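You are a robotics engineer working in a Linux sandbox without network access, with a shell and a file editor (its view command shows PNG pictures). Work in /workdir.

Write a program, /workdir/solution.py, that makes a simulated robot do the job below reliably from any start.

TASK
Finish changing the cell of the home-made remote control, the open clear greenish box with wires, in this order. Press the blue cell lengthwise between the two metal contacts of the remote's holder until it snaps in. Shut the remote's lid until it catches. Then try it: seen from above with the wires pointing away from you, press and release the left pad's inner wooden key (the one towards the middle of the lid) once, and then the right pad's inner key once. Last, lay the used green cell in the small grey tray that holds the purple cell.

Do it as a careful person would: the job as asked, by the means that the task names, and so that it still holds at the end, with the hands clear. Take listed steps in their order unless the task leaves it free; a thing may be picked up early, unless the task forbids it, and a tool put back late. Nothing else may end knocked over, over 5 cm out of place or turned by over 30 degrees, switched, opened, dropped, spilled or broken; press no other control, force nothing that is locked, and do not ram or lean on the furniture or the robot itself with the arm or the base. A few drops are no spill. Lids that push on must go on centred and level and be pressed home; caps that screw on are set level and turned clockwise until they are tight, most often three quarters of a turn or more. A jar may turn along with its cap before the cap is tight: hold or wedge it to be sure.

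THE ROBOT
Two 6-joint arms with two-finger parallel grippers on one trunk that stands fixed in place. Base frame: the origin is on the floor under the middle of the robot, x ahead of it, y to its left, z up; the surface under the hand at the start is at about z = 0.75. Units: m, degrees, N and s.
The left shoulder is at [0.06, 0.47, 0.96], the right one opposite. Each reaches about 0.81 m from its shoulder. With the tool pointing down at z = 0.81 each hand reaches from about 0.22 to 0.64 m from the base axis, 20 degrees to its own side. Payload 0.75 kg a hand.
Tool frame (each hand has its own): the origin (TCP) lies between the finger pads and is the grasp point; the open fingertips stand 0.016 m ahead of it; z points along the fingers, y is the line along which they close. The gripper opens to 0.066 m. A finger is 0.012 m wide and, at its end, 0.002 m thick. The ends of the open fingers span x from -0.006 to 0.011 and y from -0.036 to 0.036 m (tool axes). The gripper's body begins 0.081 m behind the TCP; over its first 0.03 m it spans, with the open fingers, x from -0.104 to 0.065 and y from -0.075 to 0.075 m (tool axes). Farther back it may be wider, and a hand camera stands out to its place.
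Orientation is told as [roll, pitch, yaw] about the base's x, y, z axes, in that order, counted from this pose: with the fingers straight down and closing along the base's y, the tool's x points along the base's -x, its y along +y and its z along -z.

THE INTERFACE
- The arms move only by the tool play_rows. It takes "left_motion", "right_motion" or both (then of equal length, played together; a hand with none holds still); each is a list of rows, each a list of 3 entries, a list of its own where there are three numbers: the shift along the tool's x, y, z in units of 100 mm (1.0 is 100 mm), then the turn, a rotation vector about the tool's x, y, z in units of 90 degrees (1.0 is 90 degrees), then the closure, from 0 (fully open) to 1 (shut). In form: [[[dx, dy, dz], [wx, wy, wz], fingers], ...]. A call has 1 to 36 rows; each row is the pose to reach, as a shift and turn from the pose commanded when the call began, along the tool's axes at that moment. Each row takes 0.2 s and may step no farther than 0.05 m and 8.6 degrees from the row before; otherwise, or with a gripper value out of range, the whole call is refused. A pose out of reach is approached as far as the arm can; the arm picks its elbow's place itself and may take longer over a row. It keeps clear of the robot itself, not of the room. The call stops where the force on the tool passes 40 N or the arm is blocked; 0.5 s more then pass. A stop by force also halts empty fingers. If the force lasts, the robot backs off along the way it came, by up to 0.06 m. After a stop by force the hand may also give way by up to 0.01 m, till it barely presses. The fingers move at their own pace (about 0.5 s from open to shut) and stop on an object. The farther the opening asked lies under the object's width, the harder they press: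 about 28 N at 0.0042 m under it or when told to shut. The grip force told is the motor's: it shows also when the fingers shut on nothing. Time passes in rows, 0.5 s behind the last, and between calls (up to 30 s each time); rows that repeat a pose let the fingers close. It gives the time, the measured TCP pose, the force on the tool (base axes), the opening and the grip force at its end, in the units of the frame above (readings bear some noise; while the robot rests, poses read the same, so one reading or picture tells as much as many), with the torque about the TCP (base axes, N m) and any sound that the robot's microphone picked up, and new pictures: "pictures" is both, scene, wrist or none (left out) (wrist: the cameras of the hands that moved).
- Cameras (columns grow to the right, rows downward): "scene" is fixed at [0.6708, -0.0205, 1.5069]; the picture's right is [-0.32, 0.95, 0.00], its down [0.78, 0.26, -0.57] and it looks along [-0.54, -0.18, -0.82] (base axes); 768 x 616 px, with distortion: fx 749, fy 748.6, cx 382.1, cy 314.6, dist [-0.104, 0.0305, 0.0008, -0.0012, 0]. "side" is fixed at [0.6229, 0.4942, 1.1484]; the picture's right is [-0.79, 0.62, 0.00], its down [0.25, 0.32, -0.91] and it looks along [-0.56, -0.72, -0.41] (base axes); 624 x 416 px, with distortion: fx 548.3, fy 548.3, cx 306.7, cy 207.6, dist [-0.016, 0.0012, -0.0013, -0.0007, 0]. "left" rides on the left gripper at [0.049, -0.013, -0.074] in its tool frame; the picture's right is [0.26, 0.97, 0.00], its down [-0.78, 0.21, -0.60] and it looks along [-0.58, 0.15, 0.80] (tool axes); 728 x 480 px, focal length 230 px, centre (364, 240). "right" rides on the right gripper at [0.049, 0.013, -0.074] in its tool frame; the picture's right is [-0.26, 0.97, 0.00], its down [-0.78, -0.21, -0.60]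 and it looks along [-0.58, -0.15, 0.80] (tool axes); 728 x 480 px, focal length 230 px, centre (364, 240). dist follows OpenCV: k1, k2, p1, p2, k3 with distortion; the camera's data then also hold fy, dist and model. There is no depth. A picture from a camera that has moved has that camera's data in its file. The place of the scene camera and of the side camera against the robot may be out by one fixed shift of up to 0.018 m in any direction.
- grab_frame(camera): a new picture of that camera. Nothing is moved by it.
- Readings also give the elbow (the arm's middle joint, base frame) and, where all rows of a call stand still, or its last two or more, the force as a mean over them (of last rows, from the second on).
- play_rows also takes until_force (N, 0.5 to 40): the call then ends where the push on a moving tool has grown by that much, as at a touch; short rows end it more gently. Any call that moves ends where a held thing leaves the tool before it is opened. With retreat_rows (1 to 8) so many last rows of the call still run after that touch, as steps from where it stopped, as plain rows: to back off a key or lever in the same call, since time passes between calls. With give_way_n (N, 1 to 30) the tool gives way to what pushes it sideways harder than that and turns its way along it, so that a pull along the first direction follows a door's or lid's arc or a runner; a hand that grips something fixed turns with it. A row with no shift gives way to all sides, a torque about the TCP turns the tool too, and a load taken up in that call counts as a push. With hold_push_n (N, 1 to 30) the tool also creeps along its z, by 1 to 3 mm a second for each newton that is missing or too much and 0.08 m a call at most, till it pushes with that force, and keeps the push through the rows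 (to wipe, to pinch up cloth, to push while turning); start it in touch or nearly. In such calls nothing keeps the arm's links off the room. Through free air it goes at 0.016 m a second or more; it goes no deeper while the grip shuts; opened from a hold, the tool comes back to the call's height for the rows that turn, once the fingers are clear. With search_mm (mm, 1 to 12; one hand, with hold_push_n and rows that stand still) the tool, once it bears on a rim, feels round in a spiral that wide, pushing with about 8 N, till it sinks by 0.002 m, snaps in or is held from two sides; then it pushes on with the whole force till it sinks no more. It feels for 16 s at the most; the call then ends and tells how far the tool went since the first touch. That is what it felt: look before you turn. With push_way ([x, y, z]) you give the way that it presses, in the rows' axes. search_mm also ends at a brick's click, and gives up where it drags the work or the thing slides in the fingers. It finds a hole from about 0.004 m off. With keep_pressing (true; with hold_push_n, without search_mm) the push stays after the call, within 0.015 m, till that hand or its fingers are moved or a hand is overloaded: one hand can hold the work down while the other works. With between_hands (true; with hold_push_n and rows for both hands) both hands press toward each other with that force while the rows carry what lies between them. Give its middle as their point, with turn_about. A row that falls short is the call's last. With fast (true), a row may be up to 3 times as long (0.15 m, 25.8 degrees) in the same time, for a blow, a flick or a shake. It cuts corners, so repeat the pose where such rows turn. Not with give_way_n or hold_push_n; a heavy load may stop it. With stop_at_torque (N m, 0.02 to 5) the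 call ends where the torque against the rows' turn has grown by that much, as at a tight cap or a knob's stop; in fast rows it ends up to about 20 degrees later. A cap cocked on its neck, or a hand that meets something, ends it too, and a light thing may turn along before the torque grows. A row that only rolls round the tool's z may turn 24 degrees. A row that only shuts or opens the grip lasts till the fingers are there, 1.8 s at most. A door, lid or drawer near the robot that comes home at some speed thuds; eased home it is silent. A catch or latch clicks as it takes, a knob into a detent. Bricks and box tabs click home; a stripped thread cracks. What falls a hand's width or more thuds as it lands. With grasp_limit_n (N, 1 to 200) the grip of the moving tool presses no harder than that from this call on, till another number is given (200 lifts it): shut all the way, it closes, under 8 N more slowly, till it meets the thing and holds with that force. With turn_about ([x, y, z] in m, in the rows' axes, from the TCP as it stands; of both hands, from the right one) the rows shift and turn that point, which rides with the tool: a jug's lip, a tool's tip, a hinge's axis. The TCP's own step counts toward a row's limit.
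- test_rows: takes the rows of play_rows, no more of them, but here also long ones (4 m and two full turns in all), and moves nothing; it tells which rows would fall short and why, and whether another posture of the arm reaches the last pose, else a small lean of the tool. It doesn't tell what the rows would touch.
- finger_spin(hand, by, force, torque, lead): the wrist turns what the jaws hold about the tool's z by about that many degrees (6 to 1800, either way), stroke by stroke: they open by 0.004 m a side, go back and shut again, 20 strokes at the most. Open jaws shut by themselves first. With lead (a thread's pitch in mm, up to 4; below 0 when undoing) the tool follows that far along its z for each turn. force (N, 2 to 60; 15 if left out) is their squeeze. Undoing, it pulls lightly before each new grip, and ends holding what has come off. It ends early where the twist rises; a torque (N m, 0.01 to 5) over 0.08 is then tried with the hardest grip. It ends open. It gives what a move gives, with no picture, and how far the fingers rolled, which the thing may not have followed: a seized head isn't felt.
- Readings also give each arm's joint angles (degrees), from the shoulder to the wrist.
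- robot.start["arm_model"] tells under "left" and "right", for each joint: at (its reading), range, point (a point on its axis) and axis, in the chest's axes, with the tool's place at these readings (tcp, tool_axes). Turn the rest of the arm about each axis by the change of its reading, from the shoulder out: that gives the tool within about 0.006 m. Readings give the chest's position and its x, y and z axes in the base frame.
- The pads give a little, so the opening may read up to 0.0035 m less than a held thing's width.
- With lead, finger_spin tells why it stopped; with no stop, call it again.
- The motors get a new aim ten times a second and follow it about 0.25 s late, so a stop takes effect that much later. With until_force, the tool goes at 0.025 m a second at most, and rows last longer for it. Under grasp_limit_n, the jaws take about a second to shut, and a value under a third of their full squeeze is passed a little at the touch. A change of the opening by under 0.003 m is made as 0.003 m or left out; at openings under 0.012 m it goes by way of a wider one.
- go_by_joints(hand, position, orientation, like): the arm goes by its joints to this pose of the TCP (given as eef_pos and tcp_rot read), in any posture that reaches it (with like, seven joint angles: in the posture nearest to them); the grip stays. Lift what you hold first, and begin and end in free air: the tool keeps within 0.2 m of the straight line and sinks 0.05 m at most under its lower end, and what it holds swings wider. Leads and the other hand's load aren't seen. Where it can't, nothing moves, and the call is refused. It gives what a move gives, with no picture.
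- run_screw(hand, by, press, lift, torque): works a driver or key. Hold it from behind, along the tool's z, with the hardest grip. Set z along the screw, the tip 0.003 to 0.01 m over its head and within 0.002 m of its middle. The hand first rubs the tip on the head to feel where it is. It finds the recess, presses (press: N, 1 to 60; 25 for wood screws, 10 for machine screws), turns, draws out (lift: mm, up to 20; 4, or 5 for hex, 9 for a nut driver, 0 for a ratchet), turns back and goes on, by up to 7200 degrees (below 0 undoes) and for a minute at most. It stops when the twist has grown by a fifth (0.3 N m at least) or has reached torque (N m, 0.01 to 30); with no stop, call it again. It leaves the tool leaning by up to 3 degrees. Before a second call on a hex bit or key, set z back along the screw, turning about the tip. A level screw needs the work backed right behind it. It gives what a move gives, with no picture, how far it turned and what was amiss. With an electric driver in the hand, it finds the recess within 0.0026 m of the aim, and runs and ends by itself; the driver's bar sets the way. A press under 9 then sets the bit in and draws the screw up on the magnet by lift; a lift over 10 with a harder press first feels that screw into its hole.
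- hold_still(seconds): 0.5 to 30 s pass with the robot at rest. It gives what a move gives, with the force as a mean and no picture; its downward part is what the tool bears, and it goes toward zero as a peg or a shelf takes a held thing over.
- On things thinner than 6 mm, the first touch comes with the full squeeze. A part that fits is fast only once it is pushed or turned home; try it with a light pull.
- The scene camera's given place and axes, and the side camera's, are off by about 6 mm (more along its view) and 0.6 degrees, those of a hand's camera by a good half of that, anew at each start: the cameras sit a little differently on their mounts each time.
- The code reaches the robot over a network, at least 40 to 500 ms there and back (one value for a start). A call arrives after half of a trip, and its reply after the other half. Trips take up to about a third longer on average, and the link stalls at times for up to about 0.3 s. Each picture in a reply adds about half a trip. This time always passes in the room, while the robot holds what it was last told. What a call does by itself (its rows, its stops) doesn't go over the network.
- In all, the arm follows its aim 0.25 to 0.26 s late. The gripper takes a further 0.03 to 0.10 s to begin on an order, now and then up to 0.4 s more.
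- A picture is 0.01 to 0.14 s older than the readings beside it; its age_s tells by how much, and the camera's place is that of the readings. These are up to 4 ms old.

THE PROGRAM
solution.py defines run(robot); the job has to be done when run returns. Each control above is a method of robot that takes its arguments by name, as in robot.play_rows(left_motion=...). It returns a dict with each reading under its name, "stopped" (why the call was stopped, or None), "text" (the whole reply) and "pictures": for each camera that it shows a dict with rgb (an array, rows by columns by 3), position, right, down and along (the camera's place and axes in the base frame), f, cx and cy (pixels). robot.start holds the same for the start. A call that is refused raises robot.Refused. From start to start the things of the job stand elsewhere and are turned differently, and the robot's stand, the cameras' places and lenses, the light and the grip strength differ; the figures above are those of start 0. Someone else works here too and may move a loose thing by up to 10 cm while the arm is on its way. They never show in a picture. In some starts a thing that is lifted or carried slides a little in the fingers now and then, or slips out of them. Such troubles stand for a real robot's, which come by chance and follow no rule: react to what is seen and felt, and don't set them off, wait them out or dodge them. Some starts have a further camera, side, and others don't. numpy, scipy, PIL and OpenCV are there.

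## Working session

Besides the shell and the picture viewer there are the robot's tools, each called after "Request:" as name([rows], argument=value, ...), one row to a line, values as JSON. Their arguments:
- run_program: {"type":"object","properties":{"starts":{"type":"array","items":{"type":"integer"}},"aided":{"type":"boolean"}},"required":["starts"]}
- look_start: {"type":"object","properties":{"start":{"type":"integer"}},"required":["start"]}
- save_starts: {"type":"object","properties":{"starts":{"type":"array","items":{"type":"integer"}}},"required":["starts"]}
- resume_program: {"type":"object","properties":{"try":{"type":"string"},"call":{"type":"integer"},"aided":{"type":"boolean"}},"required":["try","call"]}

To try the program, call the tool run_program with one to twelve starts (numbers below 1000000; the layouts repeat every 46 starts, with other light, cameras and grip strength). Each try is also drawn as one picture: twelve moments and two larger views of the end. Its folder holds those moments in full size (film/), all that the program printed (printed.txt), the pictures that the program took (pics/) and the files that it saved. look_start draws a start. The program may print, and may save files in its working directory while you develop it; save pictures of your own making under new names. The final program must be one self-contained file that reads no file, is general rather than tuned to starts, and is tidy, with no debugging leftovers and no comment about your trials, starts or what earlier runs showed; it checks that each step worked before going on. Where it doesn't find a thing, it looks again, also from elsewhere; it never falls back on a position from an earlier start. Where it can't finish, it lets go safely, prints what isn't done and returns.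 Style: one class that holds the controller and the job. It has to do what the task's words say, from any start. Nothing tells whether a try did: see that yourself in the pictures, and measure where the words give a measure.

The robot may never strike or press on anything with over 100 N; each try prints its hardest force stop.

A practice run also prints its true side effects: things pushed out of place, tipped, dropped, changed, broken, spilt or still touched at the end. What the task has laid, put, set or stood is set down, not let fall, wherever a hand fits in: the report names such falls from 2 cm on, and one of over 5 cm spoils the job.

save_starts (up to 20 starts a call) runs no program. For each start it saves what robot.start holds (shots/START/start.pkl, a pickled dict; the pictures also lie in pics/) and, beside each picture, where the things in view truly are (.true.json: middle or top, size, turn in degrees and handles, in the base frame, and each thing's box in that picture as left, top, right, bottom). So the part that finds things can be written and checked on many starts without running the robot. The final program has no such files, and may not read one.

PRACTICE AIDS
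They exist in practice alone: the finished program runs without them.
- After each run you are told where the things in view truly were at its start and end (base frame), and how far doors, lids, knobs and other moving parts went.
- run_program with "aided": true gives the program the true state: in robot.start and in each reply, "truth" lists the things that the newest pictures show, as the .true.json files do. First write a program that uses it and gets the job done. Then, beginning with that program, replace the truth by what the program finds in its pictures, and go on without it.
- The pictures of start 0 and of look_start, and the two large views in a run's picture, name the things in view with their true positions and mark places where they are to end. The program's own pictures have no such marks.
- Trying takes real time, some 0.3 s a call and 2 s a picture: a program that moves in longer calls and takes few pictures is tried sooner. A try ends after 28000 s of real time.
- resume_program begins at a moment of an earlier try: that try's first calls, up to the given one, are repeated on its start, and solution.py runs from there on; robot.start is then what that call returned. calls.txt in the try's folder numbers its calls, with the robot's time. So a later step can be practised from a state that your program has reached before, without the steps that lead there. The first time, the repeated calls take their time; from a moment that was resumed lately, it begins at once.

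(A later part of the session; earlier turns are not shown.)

```bash
cd /workdir; wc -l src/*; ls
```

```text
   56 src/10_geometry.py
   90 src/20_pictures.py
   60 src/25_fingers.py
  113 src/30_cells.py
  184 src/35_align.py
   51 src/37_models.py
   81 src/38_models.py
  138 src/40_arm.py
   95 src/50_plan.py
  747 src/60_job.py
 1615 total
__pycache__
arm.py
ba.pkl
ba.py
base.py
build.sh
c1.py
c2.py
c3.py
c4.py
c5.py
c6.py
dbg.py
dg.sh
e3.py
e4.py
e5.py
e9.py
ed.py
fing2.py
geo.py
l1.py
l2.py
l3.py
lag.pkl
lg.py
lib.py
lid.pkl
m0.py
m1.py
mem.txt
mkmodels.py
model.pkl
nf.py
old
pa.py
picks.pkl
pics
q1.py
q2.py
red.py
refine.log
refine.py
refine2.py
res.py
rlid.py
rtray.py
runs
s1.py
s10.py
s11.py
s2.py
s3.py
s4.py
s5.py
s6.py
s7.py
s8.py
s9.py
seg.sh
sheet.py
shots
show.py
shutviews.pkl
solution.py
src
start0
t1.py
t2.py
t3.py
t4.py
t5.py
t6.py
t7.py
t8.py
t9.py
tr1.py
tr2.py
tray.pkl
v
views.pkl
views.py
vis.py
x1.py
x10.py
x11.py
x12.py
x13.py
x14.py
x15.py
x16.py
x17.py
x18.py
x19.py
x2.py
x3.py
x9.py
```

```bash
cd /workdir; sed -n 1,330p src/60_job*
```

```text
# ---------------------------------------------------------------- the controller and the job

NAMES = {'remote': 'the remote', 'tray': 'the tray', 'blue': 'the blue cell', 'green': 'the green cell'}
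OUTLOOKS = ((0.36, 0.13, 0), (0.5, 0.14, 0), (0.42, 0.2, 150), (0.34, 0.03, -80))
TRIES = 9


class CellChange:
    """Changes the remote's cell. A step that meets a setback raises RuntimeError and is begun anew."""

    def __init__(self, robot):
        self.robot = robot
        self.arms = []
        start = robot.start
        for name in HANDS:
            model = start['arm_model'][name]
            shoulder, elbow, wrist, tcp = (np.array(model['point'] + [model['tcp']]) + start['chest position'])[[1, 3, 5, 7]]
            mount = inv(view_of(start['pictures'][name]).pose) @ tool_pose(start[name + '_eef_pos'], start[name + '_tcp_rot'])
            self.arms.append(SimpleNamespace(
                name=name, side=np.sign(shoulder[1]), shoulder=shoulder, upper=norm(elbow - shoulder), fore=norm(wrist - elbow),
                hand=norm(tcp - wrist), closure=0.0, told_mount=mount, mount=mount, parked=False, held=None,
                lag=np.radians([[-0.15, 0.4, 0.1, -0.3, -0.2, -0.1], [0.15, 2.8, 0.8, 0.3, 0.2, 0.1]])))
        self.outlooks = [(camera, None) for camera in ('scene', 'side') if camera in start['pictures']]
        self.outlooks += [(arm, tool_pose((x, y * arm.side, 0.97), (0, 0, yaw * arm.side)))
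                          for x, y, yaw in OUTLOOKS for arm in self.arms]
        self.next_outlook = {name: cycle(self.outlooks) for name in NAMES}
        self.places, self.rests, self.missing = {}, {}, set(NAMES)
        self.lid, self.loaded, self.heard = LID_OPEN, False, ''
        self.read(start)

    # ------------------------------------------------------------ moving

    def read(self, reply):
        for arm in self.arms:
            arm.at = tool_pose(reply[arm.name + '_eef_pos'], reply[arm.name + '_tcp_rot'])
            arm.opening, arm.joints = reply[arm.name + '_opening'], list(reply[arm.name + '_joint angles'])
        self.heard += reply.get('heard') or ''
        return reply

    def take_over(self, arm):
        """Makes the commanded pose, from which rows are counted, a known one."""
        arm.aim = arm.at
        angles = Rotation.from_matrix(arm.at[:3, :3] @ DOWN).as_euler('xyz', degrees=True)
        self.read(self.robot.go_by_joints(hand=arm.name, position=arm.at[:3, 3].tolist(), orientation=angles.tolist(),
                                          like=arm.joints))

    def play(self, arm, aims, gap=None):
        """Commands these poses one after the other, with the fingers gap apart; gives why that was stopped, if it was."""
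        if gap is not None:
            arm.closure = float(np.clip(1 - gap / OPEN_GAP, 0, 1))
        aims, arm.parked = list(aims), False
        while aims:
            rows, last, back = [], arm.aim, inv(arm.aim)
            while aims and len(rows) < 36 and norm(rotvec(back @ last)) < 2.8:
                step = inv(last) @ aims[0]
                parts = np.ceil(max(norm(step[:3, 3]) / 0.045, norm(rotvec(step)) / 0.14))
                last = aims.pop(0) if parts <= 1 else last @ rigid(step[:3, 3] / parts, rotvec(step) / parts)
                row = back @ last
                rows.append([(row[:3, 3] * 10).tolist(), (rotvec(row) * 2 / np.pi).tolist(), arm.closure])
            arm.aim = last
            reply = self.read(self.robot.play_rows(**{arm.name + '_motion': rows}, pictures='none'))
            if reply['stopped'] or any('out of reach' in key for key in reply):
                self.take_over(arm)
            if reply['stopped'] and (arm.held or 'left the tool' not in reply['stopped']):
                return reply['stopped']
        return None

    def move(self, arm, *goals, pace=0.03, gap=None):
        self.follow(arm, way_through(arm, arm.at, goals, pace), gap)

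    def follow(self, arm, poses, gap=None, second_try=False):
        """Takes the tool through the poses and learns from where it lands how far its joints lag.

        Near full stretch the joints' friction alone can read as the limit force, so there a stopped move is taken up once more.
        """
        aims, travel = aims_for(arm, poses)
        stopped = self.play(arm, [pose_of(arm, q) for q in aims + aims[-1:]], gap)
        if stopped and 'force' in stopped and stretch(arm, arm.at) > 0.9 and not second_try:
            reached = np.argmin([norm(joints_of(arm, pose) - joints_of(arm, arm.at)) for pose in poses])
            return self.follow(arm, way_between(arm, arm.at, poses[reached], 0.005) + poses[reached + 1:], gap, True)
        if stopped:
            raise RuntimeError(f'the {arm.name} arm was stopped ({stopped})')
        ways = (travel < 0).astype(int), np.arange(6)
        miss = joints_of(arm, arm.at) - joints_of(arm, arm.aim) - arm.lag[ways]
        arm.lag[ways] += 0.5 * np.clip(miss - miss[2] * INWARD, -0.01, 0.01) * (np.abs(travel) > 0.01)

    def set_gap(self, arm, gap):
        self.play(arm, [arm.aim] * 3, gap)

    def rise(self, arm, height):
        """Draws the hand back along its fingers till their tips are this high over the table."""
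        missing = TABLE + height - carry(arm.at, TIP)[2]
        if missing > 0.006:
            goal = arm.at @ rigid((0, 0, missing / arm.at[2, 2]))
            self.move(arm, leaned(arm, goal, max(EASY_STRETCH, stretch(arm, arm.at) - 0.4 * missing)), pace=0.012)

    def park(self, arm):
        if not arm.parked:
            self.rise(arm, HOVER)
            self.move(arm, tool_pose((0.3, 0.42 * arm.side, 1.0), (0, 0, 0)), pace=0.04, gap=OPEN_GAP)
            arm.parked = True

    def travel(self, arm, goal, gap=None):
        """Goes to a pose clear of the remote's lid, with the other arm out of the way; a held cell is watched on the way."""
        for other in self.arms:
            if other is not arm:
                self.park(other)
        self.rise(arm, CARRY_HEIGHT if arm.held else min(HOVER, carry(goal, TIP)[2] - TABLE))
        goals = route(arm, goal, max(gap or 0, arm.opening), self.obstacles(), self.lid_middle())
        if not arm.held:
            return self.move(arm, *goals, gap=gap)
        poses = way_through(arm, arm.at, goals, 0.018)
        for first in range(0, len(poses), 6):
            if first:
                self.look(arm)
            self.move(arm, *poses[first:first + 6], pace=0.02)

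    def lid_middle(self):
        return carry(self.places.get('remote', np.eye(4)), lid_point(self.lid, 0.04, 0))

    def obstacles(self):
        if 'remote' not in self.places:
            return PLATFORM
        return np.vstack([PLATFORM, carry(self.places['remote'], np.vstack([BOX_POINTS, carry(lid_pose(self.lid), LID_POINTS)]))])

    def approach(self, arm, name, goal, lifts, tolerance, gap=None):
        """Closes in on a thing by stages and looks again at each; goal(lift) is the tool's pose by its latest place.

        The tolerance is along the tool's axes.
        """
        stage = 0
        for _ in range(len(lifts) + 7):
            span = stretch(arm, goal(0))
            if abs(joints_of(arm, goal(0))[5]) > MOST_ROLL:
                raise RuntimeError(f'the wrist cannot turn far enough for {NAMES[name]}')
            if stage == 0:
                span -= len(lifts) * STRETCH_STEP
                self.travel(arm, leaned(arm, goal(lifts[0]), span, span), gap)
            else:
                self.follow(arm, fine_way(arm, arm.at, goal(lifts[stage]), span, 0.008))
            self.track(arm, name)
            miss = carry(inv(arm.at) @ goal(lifts[stage]), TIP) - TIP
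            if norm(miss) > 0.01 + lifts[stage] / 4:
                stage = 0
            elif stage + 1 < len(lifts):
                stage += 1
            elif all(np.abs(miss) < tolerance):
                return
            else:
                tolerance = 1.4 * tolerance
        raise RuntimeError(f'the hand did not settle at {NAMES[name]}')

    def push(self, arm, contact, force):
        """Goes on to the pose contact, presses the remote with a force and comes back in one call; gives what was heard."""
        down = fine_way(arm, arm.at, contact, stretch(arm, arm.at), 0.004)
        bottom = joints_of(arm, down[-1])
        back = joint_way(arm, bottom, joints_of(arm, arm.at) - 0.02 * SHOULDER, 0.008)
        aims, turn = aims_for(arm, down + back)[0], len(aims_for(arm, down)[0])
        give = give_of(arm, bottom, -force * self.places['remote'][:3, 2])
        aims[turn:turn] = [aims[turn - 1] + share * give for share in (0.25, 0.5, 0.75, 1, 1, 1, 0.5)]
        earlier = len(self.heard)
        if self.play(arm, [pose_of(arm, q) for q in aims + aims[-1:]]):
            self.move(arm, back[-1], pace=0.008)
        return self.heard[earlier:]

    # ------------------------------------------------------------ looking

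    def grab(self, camera):
        return view_of(self.robot.grab_frame(camera=camera)['pictures'][camera])

    def look(self, arm):
        """A picture of the hand's camera; it also tells how a held cell lies in the fingers now."""
        view = arm.view = self.grab(arm.name)
        arm.at = view.tool = view.pose @ arm.told_mount
        view.pose = view.tool @ inv(arm.mount)
        mask_fingers(view, arm.mount, arm.opening)
        if arm.held:
            self.check_grip(arm, view)
            mask_out(view, cell_outline(view, arm.mount @ arm.held.cell)[0])
        return view

    def calibrate(self, arm):
        """Finds how the camera sits on the hand by looking at the fingers against a wall."""
        gaps = (OPEN_GAP, 0.03)
        for pitch, yaw in ((-55, 0), (-65, 35), (-45, -25)):
            self.move(arm, tool_pose((0.45, 0.3 * arm.side, 1.05), (0, pitch, yaw * arm.side)), pace=0.04)
            views = []
            for gap in gaps:
                self.set_gap(arm, gap)
                views.append(self.grab(arm.name))
            mount, share = fit_mount(views, gaps, arm.told_mount)
            if share > 0.75:
                arm.mount = mount
                return

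    def find(self, view, name):
        """Seeks a thing in a picture, first where it was; notes its place and tells whether it was found."""
        known = None if name in self.missing else self.places[name]
        place = self.find_cell(view, name, known) if name in HUES else self.find_model(view, name, known)
        if place is not None:
            self.places[name] = place
            self.missing.discard(name)
        return place is not None

    def find_cell(self, view, colour, known):
        if known is None:
            return next(iter(cells_in(view, colour)), None)
        level = level_cell(known[:3, 3], known[:3, 0] * (1, 1, 0))
        place, share, visible = fit_cell([view], colour, level, (0.004, 0.004, 0.007, 0.06, 0.1))
        if share < 0.75 or visible < 0.3:
            others = [other for other in cells_in(view, colour) if norm(other[:3, 3] - known[:3, 3]) < 0.15]
            if others:
                place = others[0]
            elif share < 0.3 or visible < 0.3 or not has_colour(view, place, colour):
                return None
        return level_cell(place[:3, 3], place[:3, 0] * np.sign(place[:3, 0] @ known[:3, 0]))

    def find_model(self, view, name, known):
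        def rated(place, score):
            if name == 'tray':
                score += 0.17 if has_colour(view, place @ rigid(PURPLE_AT), 'purple') else -0.17
                score -= max(0, norm(place[:2, 2]) - 0.1)
            return place, score * (abs(place[2, 3] - TABLE) < 0.06 and place[2, 2] > 0.7)

        models = TRAYS if name == 'tray' else [remote_model(self.lid)]
        if name == 'remote' and self.lid > LID_AJAR:
            view = without_cell(view, 'blue')
        near = [] if known is None else [
            rated(*align(view, model, known, [0.006] * 3 + [0.03] * 3, (0.003, 0.0015, 0.0007))) for model in models]
        found = [(place, score + 0.1) for place, score in near]
        if not any(score > 0.55 for _, score in near):
            if near and name == 'tray':
                known = frame(known[:3, 3], (0, 0, 1), known[:3, 0])
            guesses = [rigid(shift) @ known for shift in lattice([-16, 0, 16], [-16, 0, 16], [0]) if near]
            found += [search(view, model, guesses, rated) for model in models]
        place, score = max(found, key=lambda one: one[1])
        return place if score > 0.48 else None

    def track(self, arm, name):
        if not self.find(self.look(arm), name):
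            self.missing.add(name)
            raise RuntimeError(f'{NAMES[name]} is not where it was')
        return self.places[name]

    def survey(self, name):
        """Seeks a thing from one outlook after another, going on where the last search for it left off."""
        for camera, pose in islice(self.next_outlook[name], len(self.outlooks)):
            if pose is None:
                for arm in self.arms:
                    self.park(arm)
            else:
                self.travel(camera, reachable(camera, pose), OPEN_GAP)
            if self.find(self.grab(camera) if pose is None else self.look(camera), name):
                return
        raise RuntimeError(f'{NAMES[name]} was not found')

    def handiest(self, name, points, across=(1, 0, 0)):
        """The arm that works most easily at these points of a thing, and the side for its camera: across or opposite."""
        def poses(side):
            return [self.places[name] @ tip_at(point, side) for point in points]

        def twist(side):
            rolls = [abs(joints_of(arm, leaned(arm, pose))[5]) for pose in poses(side)]
            return max(rolls) + 0.15 * norm(rotvec(inv(arm.at) @ poses(side)[0]))

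        arm = min(self.arms, key=lambda arm: 0.1 * arm.parked + max(
            stretch(arm, pose) + overreach(arm, pose) for pose in poses(across)))
        return arm, min(np.outer((1, -1), across), key=twist)

    def hover(self, arm, name, across):
        """Looks at a thing from above, with the camera on the side across."""
        point = (*(self.places[name][:2, 3] + 0.015 * across[:2]), TABLE + HOVER)
        self.travel(arm, reachable(arm, tip_at(point, across)), OPEN_GAP)
        return self.track(arm, name)

    def inspect(self, name):
        """Finds a thing if its place is not known, and takes a close look at it, past the lid; gives the arm that looked."""
        if name in self.missing:
            self.survey(name)
        for _ in range(3):
            arm, side = self.handiest(name, [(0, 0, 0)])
            before = self.places[name]
            across = before[:3, :3] @ side
            if name == 'blue':
                away = (before[:3, 3] - self.lid_middle()) * (1, 1, 0)
                across = unit(away) if norm(away) < 0.11 else across
            if norm(self.hover(arm, name, across)[:3, 3] - before[:3, 3]) < 0.045:
                break
        self.next_outlook[name] = cycle(self.outlooks)
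        return arm

    def find_plus_end(self, arm):
        """Lets the blue cell's x axis point to its plus end; looks from more sides while that is in doubt."""
        across, lead = arm.at[:3, 0], groove_lead(arm.view, self.places['blue'])
        for turn in (0.9, -0.9, 2.0, -2.0):
            if abs(lead) < 0.1:
                place = self.hover(arm, 'blue', carry(rigid(turn=(0, 0, turn)), across))
                lead += groove_lead(arm.view, place)
        self.places['blue'] = self.places['blue'] @ rigid(turn=(0, 0, np.pi * (lead < 0)))

    # ------------------------------------------------------------ handling a cell

    def check_grip(self, arm, view):
        """Makes sure that the cell is still held well, and measures how it lies between the fingers."""
        held = arm.held
        if not 0.009 < arm.opening < 0.0145:
            self.give_up_cell(arm)
            raise RuntimeError(f'{NAMES[held.colour]} has left the fingers')
        cell, share, _ = fit_cell([view], held.colour, view.tool @ held.taken, (0.003, 0.0007, 0.0015, 0.06, 0.01))
        if share < 0.7:
            cell, share, _ = fit_cell([view], held.colour, view.tool @ held.cell, (0.008, 0.0007, 0.004, 0.2, 0.01),
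                                      (16, 12, 8, 5, 3, 2))
            held.taken = inv(view.tool) @ cell if share > 0.7 else held.taken
        if share > 0.5:
            held.cell = inv(view.tool) @ cell
        slide = inv(held.first) @ held.cell
        if held.firm and (share < 0.35 or abs(slide[2, 0]) > 0.2 or slide[2, 3] < -0.004):
            held.firm = False
            raise RuntimeError(f'{NAMES[held.colour]} has slid in the fingers')

    def give_up_cell(self, arm):
        place = arm.at @ arm.held.cell
        self.places[arm.held.colour], arm.held = level_cell(place[:3, 3], place[:3, 0]), None

    def awkwardness(self, places, gap, grips=GRIPS):
        """For each arm and each grip, how awkward it is on a cell at the best of these places."""
        obstacles = self.obstacles()
        return np.array([[min(easiest_roll(arm, place, grip, gap, obstacles)[0] for place in places) for grip in grips]
                         for arm in self.arms])
```

```bash
cd /workdir; sed -n 330,750p src/60_job*
```

```text
    def pick_gap(self, colour):
        """How far the fingers open for a cell: less where it lies in the remote."""
        inside = colour == 'blue' and all(np.abs((inv(self.places['remote']) @ self.places[colour])[:2, 3]) < mm(50, 38))
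        return BERTHS['remote'].gap if inside else PICK_GAP

    def pick(self, colour, costs):
        """Takes a cell with the arm and the grip that cost least; gives the arm.

        For a cell that lies in the remote the hand steers by the remote, which shows better.
        """
        index, choice = np.unravel_index(costs.argmin(), costs.shape)
        arm, grip, planned, gap = self.arms[index], GRIPS[choice], self.places[colour], self.pick_gap(colour)
        roll = easiest_roll(arm, planned, grip, gap, self.obstacles())[1]
        guide, within = colour, np.eye(4)
        if gap < PICK_GAP:
            guide, within, grip = 'remote', self.measure_cell(self.inspect('remote')), rigid(mm(0, 0, 1.5)) @ grip

        def goal(lift):
            place = self.places[guide] @ within
            if norm(place[:3, 3] - planned[:3, 3]) > 0.045 or place[:3, 0] @ planned[:3, 0] < 0.9:
                raise RuntimeError(f'{NAMES[colour]} has moved')
            return leaned(arm, holding(place, rigid((0, 0, lift)) @ grip, roll))

        self.approach(arm, guide, goal, (0.1, 0.05, 0.02, 0), mm(6, 3, 2.2) if guide == colour else mm(4, 1.5, 1.5), gap)
        cell = inv(arm.view.tool) @ self.places[guide] @ within
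        cell = level_cell(cell[:3, 3] * (1, 0, 1), cell[:3, 0] * (1, 0, 1), (0, 0, -1))
        self.set_gap(arm, 0)
        arm.held = SimpleNamespace(colour=colour, cell=cell, taken=cell, first=cell, firm=True)
        if guide == colour:
            self.rests[colour] = self.draw_from_under_lid(arm) @ self.places[colour]
        elif not self.comes_free(arm):
            self.leave_in_remote(arm)
            raise RuntimeError('the cell sticks in the holder')
        self.rise(arm, CARRY_HEIGHT)
        self.look(arm)
        return arm

    def draw_from_under_lid(self, arm):
        """Carries the held cell low over the table till the open lid no longer hangs over it; gives that shift."""
        remote = self.places['remote']
        x, y, _ = carry(inv(remote) @ arm.at @ arm.held.cell, lattice(range(-24, 25, 8), [0], [0])).T
        depths = y[(abs(x) < 0.062) & (y < HINGE[1]) & (self.lid == LID_OPEN)] + LID_SHADOW
        shift = rigid(-depths.max(initial=0) * remote[:3, 1])
        if depths.max(initial=0) > 0.003:
            self.move(arm, rigid((0, 0, 0.006)) @ shift @ arm.at, pace=0.008)
        return shift

    def comes_free(self, arm):
        """Lifts the hand a little out of the remote; if that comes along, it is set down again. Tells whether it stayed."""
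        start, place = arm.at, self.places['remote']
        self.move(arm, leaned(arm, start @ rigid((0, 0, -0.013)), stretch(arm, start)), pace=0.004)
        self.places['remote'] = rigid((0, 0, 0.005)) @ place
        if self.find(self.look(arm), 'remote') and carry(inv(place) @ self.places['remote'], SEAT)[2] < SEAT[2] + 0.005:
            return True
        self.places['remote'] = place
        self.move(arm, start, pace=0.004)
        return False

    def leave_in_remote(self, arm):
        """Lets go of the cell. Fingers that clasp the holder open wider; those that jam in it shut and try a little higher."""
        self.give_up_cell(arm)
        for left in range(5, -1, -1):
            gap = max(LOOSE_GAP, arm.opening + LEAST_CHANGE)
            self.set_gap(arm, gap)
            if arm.opening > gap + 0.001:
                self.set_gap(arm, arm.opening + LEAST_CHANGE)
            if self.comes_free(arm) or not left:
                break
            self.set_gap(arm, 0)
            self.move(arm, leaned(arm, arm.at @ rigid((0, 0, -0.003)), stretch(arm, arm.at)), pace=0.004)
        self.rise(arm, 0.05)

    def let_go(self, arm, gap):
        self.give_up_cell(arm)
        self.set_gap(arm, gap)
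        self.move(arm, leaned(arm, arm.at @ rigid((0, 0, -0.008)), stretch(arm, arm.at)), pace=0.004)
        self.rise(arm, 0.05)

    def lower(self, arm, name, shift=np.eye(4)):
        """Brings the held cell to its berth in the remote or the tray, shifted so in its own frame."""
        berth, obstacles, grip = BERTHS[name], self.obstacles(), inv(arm.held.cell)
        (cost, roll), target = min(((easiest_roll(arm, self.places[name] @ place, grip, berth.gap, obstacles), place @ shift)
                                    for place in berth.places), key=lambda one: one[0])
        spare = max(0, berth.floor - fingertips(holding(target, grip, roll), arm.opening)[:, 2].min())

        def goal(lift):
            aside = rigid(np.multiply(berth.lead, lift > 0.02) + np.array([0, 0, spare]))
            pose = self.places[name] @ aside @ holding(target, rigid((0, 0, lift)) @ inv(arm.held.cell), roll)
            if lift < 0.02 and strain(arm, pose) > cost + 25:
                raise RuntimeError(f'{NAMES[name]} has moved out of reach for this grip')
            return leaned(arm, pose, about=arm.held.cell[:3, 3])

        self.approach(arm, name, goal, berth.lifts, berth.tolerance)

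    def insert(self, arm):
        """Feels for a contact with the dipped end of the held cell, then levels the cell and leaves it between the contacts.

        The end nearer to the shoulder is dipped, so that levelling takes the arm outward.
        """
        higher = 0.0
        for _ in range(5):
            way = np.sign(carry(inv(self.places['remote']), arm.shoulder)[0])
            self.lower(arm, 'remote', rigid((-way * 0.005, 0, higher), (0, way * DIP, 0)))
            grip = arm.held.cell
            cell = met = self.feel_for_contact(arm, grip, way)
            past = way * (met[0, 3] - SEAT[0])
            if not -0.0033 < past < 0.006:
                higher -= 0.0013 * np.sign(past)
                continue
            for _ in range(3):
                cell = self.shift_cell(arm, grip, way * 0.0025, LAID_HEIGHT, cell[2, 0] + way * 0.015)
                room = over_rails(inv(self.places['remote']) @ arm.at, arm.opening)
                spare = min(cell[2, 3] - LAID_HEIGHT, room)
                if abs(cell[2, 0]) < 0.06 and room > -0.001 and (spare < 0.002 or cell[2, 3] < met[2, 3] - 0.0015):
                    break
            if spare < 0.0045 and abs(cell[0, 3] - met[0, 3]) < 0.0025:
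                return self.leave_in_remote(arm)
        raise RuntimeError('the blue cell did not go between the contacts')

    def feel_for_contact(self, arm, grip, way):
        """Swings the held cell along the holder by steps till the remote stops it or goes along; gives its pose there."""
        cell = first = inv(self.places['remote']) @ arm.at @ grip
        step = gained = 0.0035
        while gained > 0.4 * step and way * (cell[0, 3] - SEAT[0]) < 0.006:
            before, cell = cell, self.shift_cell(arm, grip, way * step, first[2, 3], -way * step / arm.hand)
            gained = way * (cell[0, 3] - before[0, 3])
        return cell

    def shift_cell(self, arm, grip, slide, height, turn):
        """Slides the held cell along the holder, lowers it to a height and turns it; gives its new pose in the remote."""
        hand = inv(self.places['remote']) @ arm.at
        middle = carry(hand, grip[:3, 3])
        goal = rigid((slide, 0.6 * (SEAT[1] - middle[1]), 0)) @ turned(hand, (0, turn, 0), middle)
        drop = min(middle[2] - height, over_rails(goal, arm.opening))
        goal = self.places['remote'] @ rigid((0, 0, -drop)) @ goal
        span = np.clip(stretch(arm, goal), stretch(arm, arm.at), FULL_STRETCH)
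        self.follow(arm, fine_way(arm, arm.at, goal, span, 0.0015, np.inf))
        return inv(self.track(arm, 'remote')) @ arm.at @ grip

    def free_spot(self, view, level, arms):
        """A bare place on the table that these arms reach well."""
        points, seen, taken = bare_table(view, level)
        room = cKDTree(np.vstack([points[taken | ~seen], self.obstacles()])[:, :2]).query(points[:, :2])[0]
        far = np.max([norm(points[:, :2] - arm.shoulder[:2], axis=1) for arm in arms], axis=0)
        cost = (np.maximum(0, 0.055 - room) / 0.01) ** 2 + (np.maximum(0, far - 0.54) / 0.03) ** 2
        cost += (np.maximum(0, 0.3 - points[:, 0]) / 0.02) ** 2 + norm(points - view.pose[:3, 3], axis=1)
        return points[cost.argmin()]

    def set_down(self, arm, place):
        """Lays the held cell on the table."""
        grip = inv(arm.held.cell if arm.held.firm else arm.held.first)
        roll = easiest_roll(arm, place, grip, PICK_GAP, self.obstacles())[1]
        above, near, down = (reachable(arm, rigid((0, 0, lift)) @ holding(place, grip, roll), MOST_STRETCH)
                             for lift in (CARRY_HEIGHT, 0.012, -0.003))
        self.travel(arm, above)
        self.look(arm)
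        self.move(arm, near, pace=0.008)
        self.play(arm, [pose_of(arm, q) for q in aims_for(arm, way_between(arm, arm.at, down, 0.003) + [down])[0]])
        self.let_go(arm, PICK_GAP)

    def fetch(self, colour, name):
        """Takes up a cell with a grip that suits its berth too; where none does, it is laid down in between. Gives the arm."""
        berths = [self.places[name] @ place for place in BERTHS[name].places]
        here = self.awkwardness([self.places[colour]], self.pick_gap(colour))
        there = self.awkwardness(berths, BERTHS[name].gap)
        if (here + there).min() > here.min() + there.min() + 2.5:
            first, second = self.arms[here.min(1).argmin()], self.arms[there.min(1).argmin()]
            for arm in self.arms:
                self.park(arm)
            spot = self.free_spot(self.grab('scene'), TABLE, (first, second))
            swing = np.subtract(*(np.arctan2(*(point - second.shoulder)[1::-1]) for point in (spot, berths[0][:3, 3])))
            spot = level_cell((*spot[:2], self.places[colour][2, 3]), carry(rigid(turn=(0, 0, swing)), berths[0][:3, 0] * (1, 1, 0)))
            self.set_down(self.pick(colour, here + self.awkwardness([spot], PICK_GAP)), spot)
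            here = self.awkwardness([self.places[colour]], PICK_GAP)
        return self.pick(colour, here + there)

    def cell_in(self, arm, colour, name):
        """The cell's pose in the frame of the remote or the tray, both taken from the hand's last picture."""
        if not self.find(arm.view, colour):
            self.missing.add(colour)
            self.loaded &= colour != 'blue'
            raise RuntimeError(f'{NAMES[colour]} is not in {NAMES[name]}')
        return inv(self.places[name]) @ self.places[colour]

    # ------------------------------------------------------------ making room

    def clear_leads(self, name):
        """Looks at the remote or the tray and takes off the leads that lie in the way; gives the arm that looked."""
        for left in range(3, -1, -1):
            arm = self.inspect(name)
            crossings = leads_over(arm.view, self.places[name], CLEARINGS[name].ridges)
            if len(crossings) < 2 or not left:
                return arm
            self.pull_lead(name, crossings)

    def pull_lead(self, name, crossings):
        """Pinches a lead between its crossings and leaves it beside the thing."""
        clearing = CLEARINGS[name]
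        middle = (crossings.min(0) + crossings.max(0)) / 2
        way = unit(middle - clearing.source)
        across = np.cross((0, 0, 1), way)
        spread = np.ptp(crossings @ across)
        gap = min(spread + 0.022, clearing.gap)
        grip = (middle - clearing.inward * spread * way) * (1, 1, 0) + (0, 0, clearing.height)
        arm, side = self.handiest(name, [grip, grip + 0.06 * way], across)

        def goal(lift, out=0.0):
            pose = leaned(arm, self.places[name] @ tip_at(grip + out * way + (0, 0, lift), side))
            low = fingertips(inv(self.places[name]) @ pose, gap)[:, 2].min()
            return rigid((clearing.height + lift - low) * self.places[name][:3, 2]) @ pose

        self.approach(arm, name, goal, (0.06, 0.03, 0.012, 0), mm(4, 4, 1), gap)
        self.set_gap(arm, 0)
        self.move(arm, goal(0.012), goal(0.012, 0.06), goal(0.004, 0.065), pace=0.006)
        self.set_gap(arm, 0.02)
        self.rise(arm, HOVER)

    def uncover_cell(self):
        """Looks at the blue cell, and draws the remote forward while its lid is in the way; gives the arm that looked."""
        for left in range(2, -1, -1):
            arm, cell = self.inspect('blue'), self.places['blue']
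            under = self.pick_gap('blue') == PICK_GAP and norm((cell[:3, 3] - self.lid_middle())[:2]) < 0.07
            if not (left and under and self.awkwardness([cell], PICK_GAP).min() > 3):
                return arm
            arm, side = self.handiest('remote', [SEAT])

            def goal(lift, ahead=0.0):
                return leaned(arm, self.places['remote'] @ tip_at(SEAT + (0, ahead, lift - 0.003), side))

            self.approach(arm, 'remote', goal, (0.06, 0.03, 0.012, 0), mm(5, 3, 2), 0)
            self.move(arm, goal(0, 0.035), goal(0, 0.03), pace=0.004)
            self.rise(arm, HOVER)
            self.inspect('remote')

    # ------------------------------------------------------------ the steps of the job

    def load_cell(self):
        arm = self.clear_leads('remote')
        if not self.loaded:
            self.find_plus_end(self.uncover_cell())
            arm = self.fetch('blue', 'remote')
            self.insert(arm)
            self.loaded = True
        for force in (12, 17, 22, 27, None):
            if 'snap' in self.heard:
                return
            cell = self.measure_cell(arm)
            if not (on_holder(cell) and force):
                break
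            arm = self.press_cell(cell, force)
        if not on_holder(cell) or cell[2, 3] > SEAT[2] + 0.0013:
            self.loaded = False
            raise RuntimeError('the blue cell did not snap in' if on_holder(cell) else 'the blue cell lies askew on the holder')

    def measure_cell(self, arm):
        """The blue cell's pose in the remote, from two pictures taken side by side."""
        views, side = [], (np.sign(self.places['remote'][:3, 0] @ arm.at[:3, 0]), 0, 0)
        for aside in mm(4, 54):
            pose = self.places['remote'] @ frame(SEAT + (0, aside, 0), (0, 0, -1), side) @ rigid(-IN_SIGHT)
            self.travel(arm, reachable(arm, pose, about=IN_SIGHT), 0 if views else 0.025)
            place = self.track(arm, 'remote')
            views.append(SimpleNamespace(**{**vars(arm.view), 'pose': inv(place) @ arm.view.pose}))
            if len(views) == 1:
                cell = self.cell_in(arm, 'blue', 'remote')
        sight = cell[:3, 3] - views[0].pose[:3, 3]
        cell[:3, 3] += sight * (SEAT[2] + 0.004 - cell[2, 3]) / sight[2]
        return fit_cell(views, 'blue', cell, (0.003, 0.003, 0.006, 0.2, 0.05))[0]

    def press_cell(self, cell, force):
        """Presses the cell down with the fingers a little apart, towards its raised end; gives the arm."""
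        raised = np.clip(cell[2, 0] * np.sign(cell[0, 0]) * 0.2, -0.014, 0.014)
        seat = rigid(SEAT + (raised, 0, 0))
        grips = [rigid((0, 0, GRIP_DEPTH + 0.006)) @ grip for grip in GRIPS if abs(carry(grip, TIP)[0]) < 0.005]
        costs = self.awkwardness([self.places['remote'] @ seat], PRESS_GAP, grips)
        costs += [[0.5 * arm.parked + 0.1 * norm(rotvec(inv(arm.at) @ self.places['remote'] @ grip)) for grip in grips] for arm in self.arms]
        index, choice = np.unravel_index(costs.argmin(), costs.shape)
        arm, grip = self.arms[index], grips[choice]
        roll = easiest_roll(arm, self.places['remote'] @ seat, grip, PRESS_GAP, self.obstacles())[1]

        def goal(lift):
            return leaned(arm, self.places['remote'] @ rigid((0, 0, lift)) @ holding(seat, grip, roll), PRESS_STRETCH)

        self.approach(arm, 'remote', goal, (0.035, 0.022, 0.013), mm(4, 1.5, 4), PRESS_GAP)
        self.push(arm, goal(0), force)
        return arm

    def shut_lid(self):
        if self.lid == LID_OPEN:
            self.clear_leads('remote')
        else:
            self.inspect('remote')
        arm, side = self.handiest('remote', [lid_point(LID_OPEN, 0.06, 0.01), CATCH])
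        if self.lid == LID_OPEN:
            self.raise_lid(arm, side)
        if self.lid > 0.1:
            self.swing_lid(arm, side)
        for force in (10, 16, 22):
            heard = self.press(arm, side, CATCH, force)
            self.lid = 0.0
            if 'click' in heard:
                self.rise(arm, 0.06)
                self.track(arm, 'remote')
                return
        raise RuntimeError('the lid did not catch')

    def raise_lid(self, arm, side):
        """Stands the lid up between both fingers, since a push from behind would only slide the light remote along."""
        end = self.places['remote'] @ lid_pose(np.radians(80)) @ tip_at(HINGE + mm(2, 36, 3), side, (0, -1, 0))
        hand = inv(self.places['remote']) @ leaned(arm, end, PRESS_STRETCH)
        forward = hand[:3, 1] * np.sign(hand[1, 1])

        def straddle(angle, lift=0.0):
            inner, outer = lid_point(angle, 0.036, 0.002), lid_point(angle, LID_DEPTH, LID_THICKNESS)
            gap = (inner - outer) @ forward
            point = inner - gap / 2 * forward - lift * hand[:3, 2] + 0.008 * hand[0, 2] * np.array([1, 0, 0])
            return leaned(arm, self.places['remote'] @ tip_at(point, hand[:3, 0], hand[:3, 2])), max(gap, LID_THICKNESS) + 0.002

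        self.approach(arm, 'remote', lambda lift: straddle(LID_OPEN, lift)[0], (0.065, 0.035, 0), mm(4, 5, 5), 0.052)
        for angle in np.linspace(LID_OPEN, np.arctan2(-hand[2, 2], -hand[1, 2]), 6):
            pose, gap = straddle(angle)
            self.move(arm, pose, pace=0.004, gap=gap)
        self.lid = np.radians(95)
        self.set_gap(arm, 0.035)
        self.rise(arm, HOVER)

    def swing_lid(self, arm, side):
        """Pushes the lid along its arc with the shut fingers."""
        def behind(angle, lift=0.0):
            point = lid_point(np.radians(angle), 0.06, 0.01) + (0, 0, lift)
            return leaned(arm, self.places['remote'] @ tip_at(point, side), PRESS_STRETCH)

        start = self.track(arm, 'remote')
        self.move(arm, behind(135, 0.055), gap=0)
        self.move(arm, behind(135), pace=0.012)
        for first, last in ((125, 75), (68, 45), (38, 14)):
            self.move(arm, *(behind(angle) for angle in np.linspace(first, last, 5)), pace=0.006)
            self.lid = np.radians(last)
            if norm(self.track(arm, 'remote')[:3, 3] - start[:3, 3]) > 0.02:
                self.lid = LID_OPEN
                raise RuntimeError('the remote slid along instead of shutting')
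        self.lid = np.radians(5)

    def press(self, arm, side, point, force):
        """Presses a point of the lid with the shut fingers and releases it; gives what was heard."""
        def goal(lift):
            place = self.places['remote']
            pose = leaned(arm, place @ tip_at(point + (0, 0, lift), side), PRESS_STRETCH)
            corners = fingertips(pose, 0)
            weights = np.exp(-(corners - corners[0]) @ place[:3, 2] / 0.001)
            return rigid(carry(pose, TIP) - weights @ corners / weights.sum()) @ pose

        self.approach(arm, 'remote', goal, (0.04, 0.022, 0.011), mm(2.5, 2.5, 5), 0)
        return self.push(arm, goal(0), force)

    def try_key(self, pad):
        if 'remote' in self.missing:
            self.inspect('remote')
        arm, side = self.handiest('remote', list(INNER_KEYS.values()))
        for force in (8, 12, 16):
            if 'click' in self.press(arm, side, INNER_KEYS[pad], force):
                return
        raise RuntimeError('the key did not click')

    def store_cell(self):
        self.clear_leads('tray')
        self.inspect('green')
        arm = self.fetch('green', 'tray')
        self.lower(arm, 'tray')
        self.let_go(arm, LOOSE_GAP)
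        self.set_gap(arm, OPEN_GAP)
        self.track(arm, 'tray')
        if any(np.abs(self.cell_in(arm, 'green', 'tray')[:3, 3]) > mm(18, 30, 19)):
            raise RuntimeError('the green cell does not lie in the tray')

    def prepare(self):
        for arm in self.arms:
            self.take_over(arm)
            self.calibrate(arm)
            self.park(arm)

    def recover(self):
        """Lays down what is still held and lifts the hands."""
        for arm in self.arms:
            if arm.held and arm.opening > 0.009:
                self.set_down(arm, self.rests[arm.held.colour])
            arm.held = None
            self.rise(arm, HOVER)

    def attempt(self, step):
        """Tries a step several times; gives the last setback if it never worked."""
        for again in range(TRIES):
            try:
                if again:
                    self.recover()
                return step()
            except (RuntimeError, ValueError, LookupError, cv2.error, self.robot.Refused) as error:
                setback = str(error)
                print(f'Setback: {setback}.')
        return setback

    def run(self):
        steps = [('get the arms ready', self.prepare),
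                 ('press the blue cell into the holder', self.load_cell),
                 ('shut the lid', self.shut_lid),
                 ("press the left pad's inner key", lambda: self.try_key('left')),
                 ("press the right pad's inner key", lambda: self.try_key('right')),
                 ('lay the green cell in the tray', self.store_cell)]
        while steps and self.attempt(steps[0][1]) is None:
            steps.pop(0)
        self.attempt(self.recover)
        for arm in self.arms:
            self.attempt(lambda: self.park(arm))
        print('Not done: ' + '; '.join(name for name, _ in steps) + '.' if steps else 'The job is done.')


def run(robot):
    CellChange(robot).run()
```

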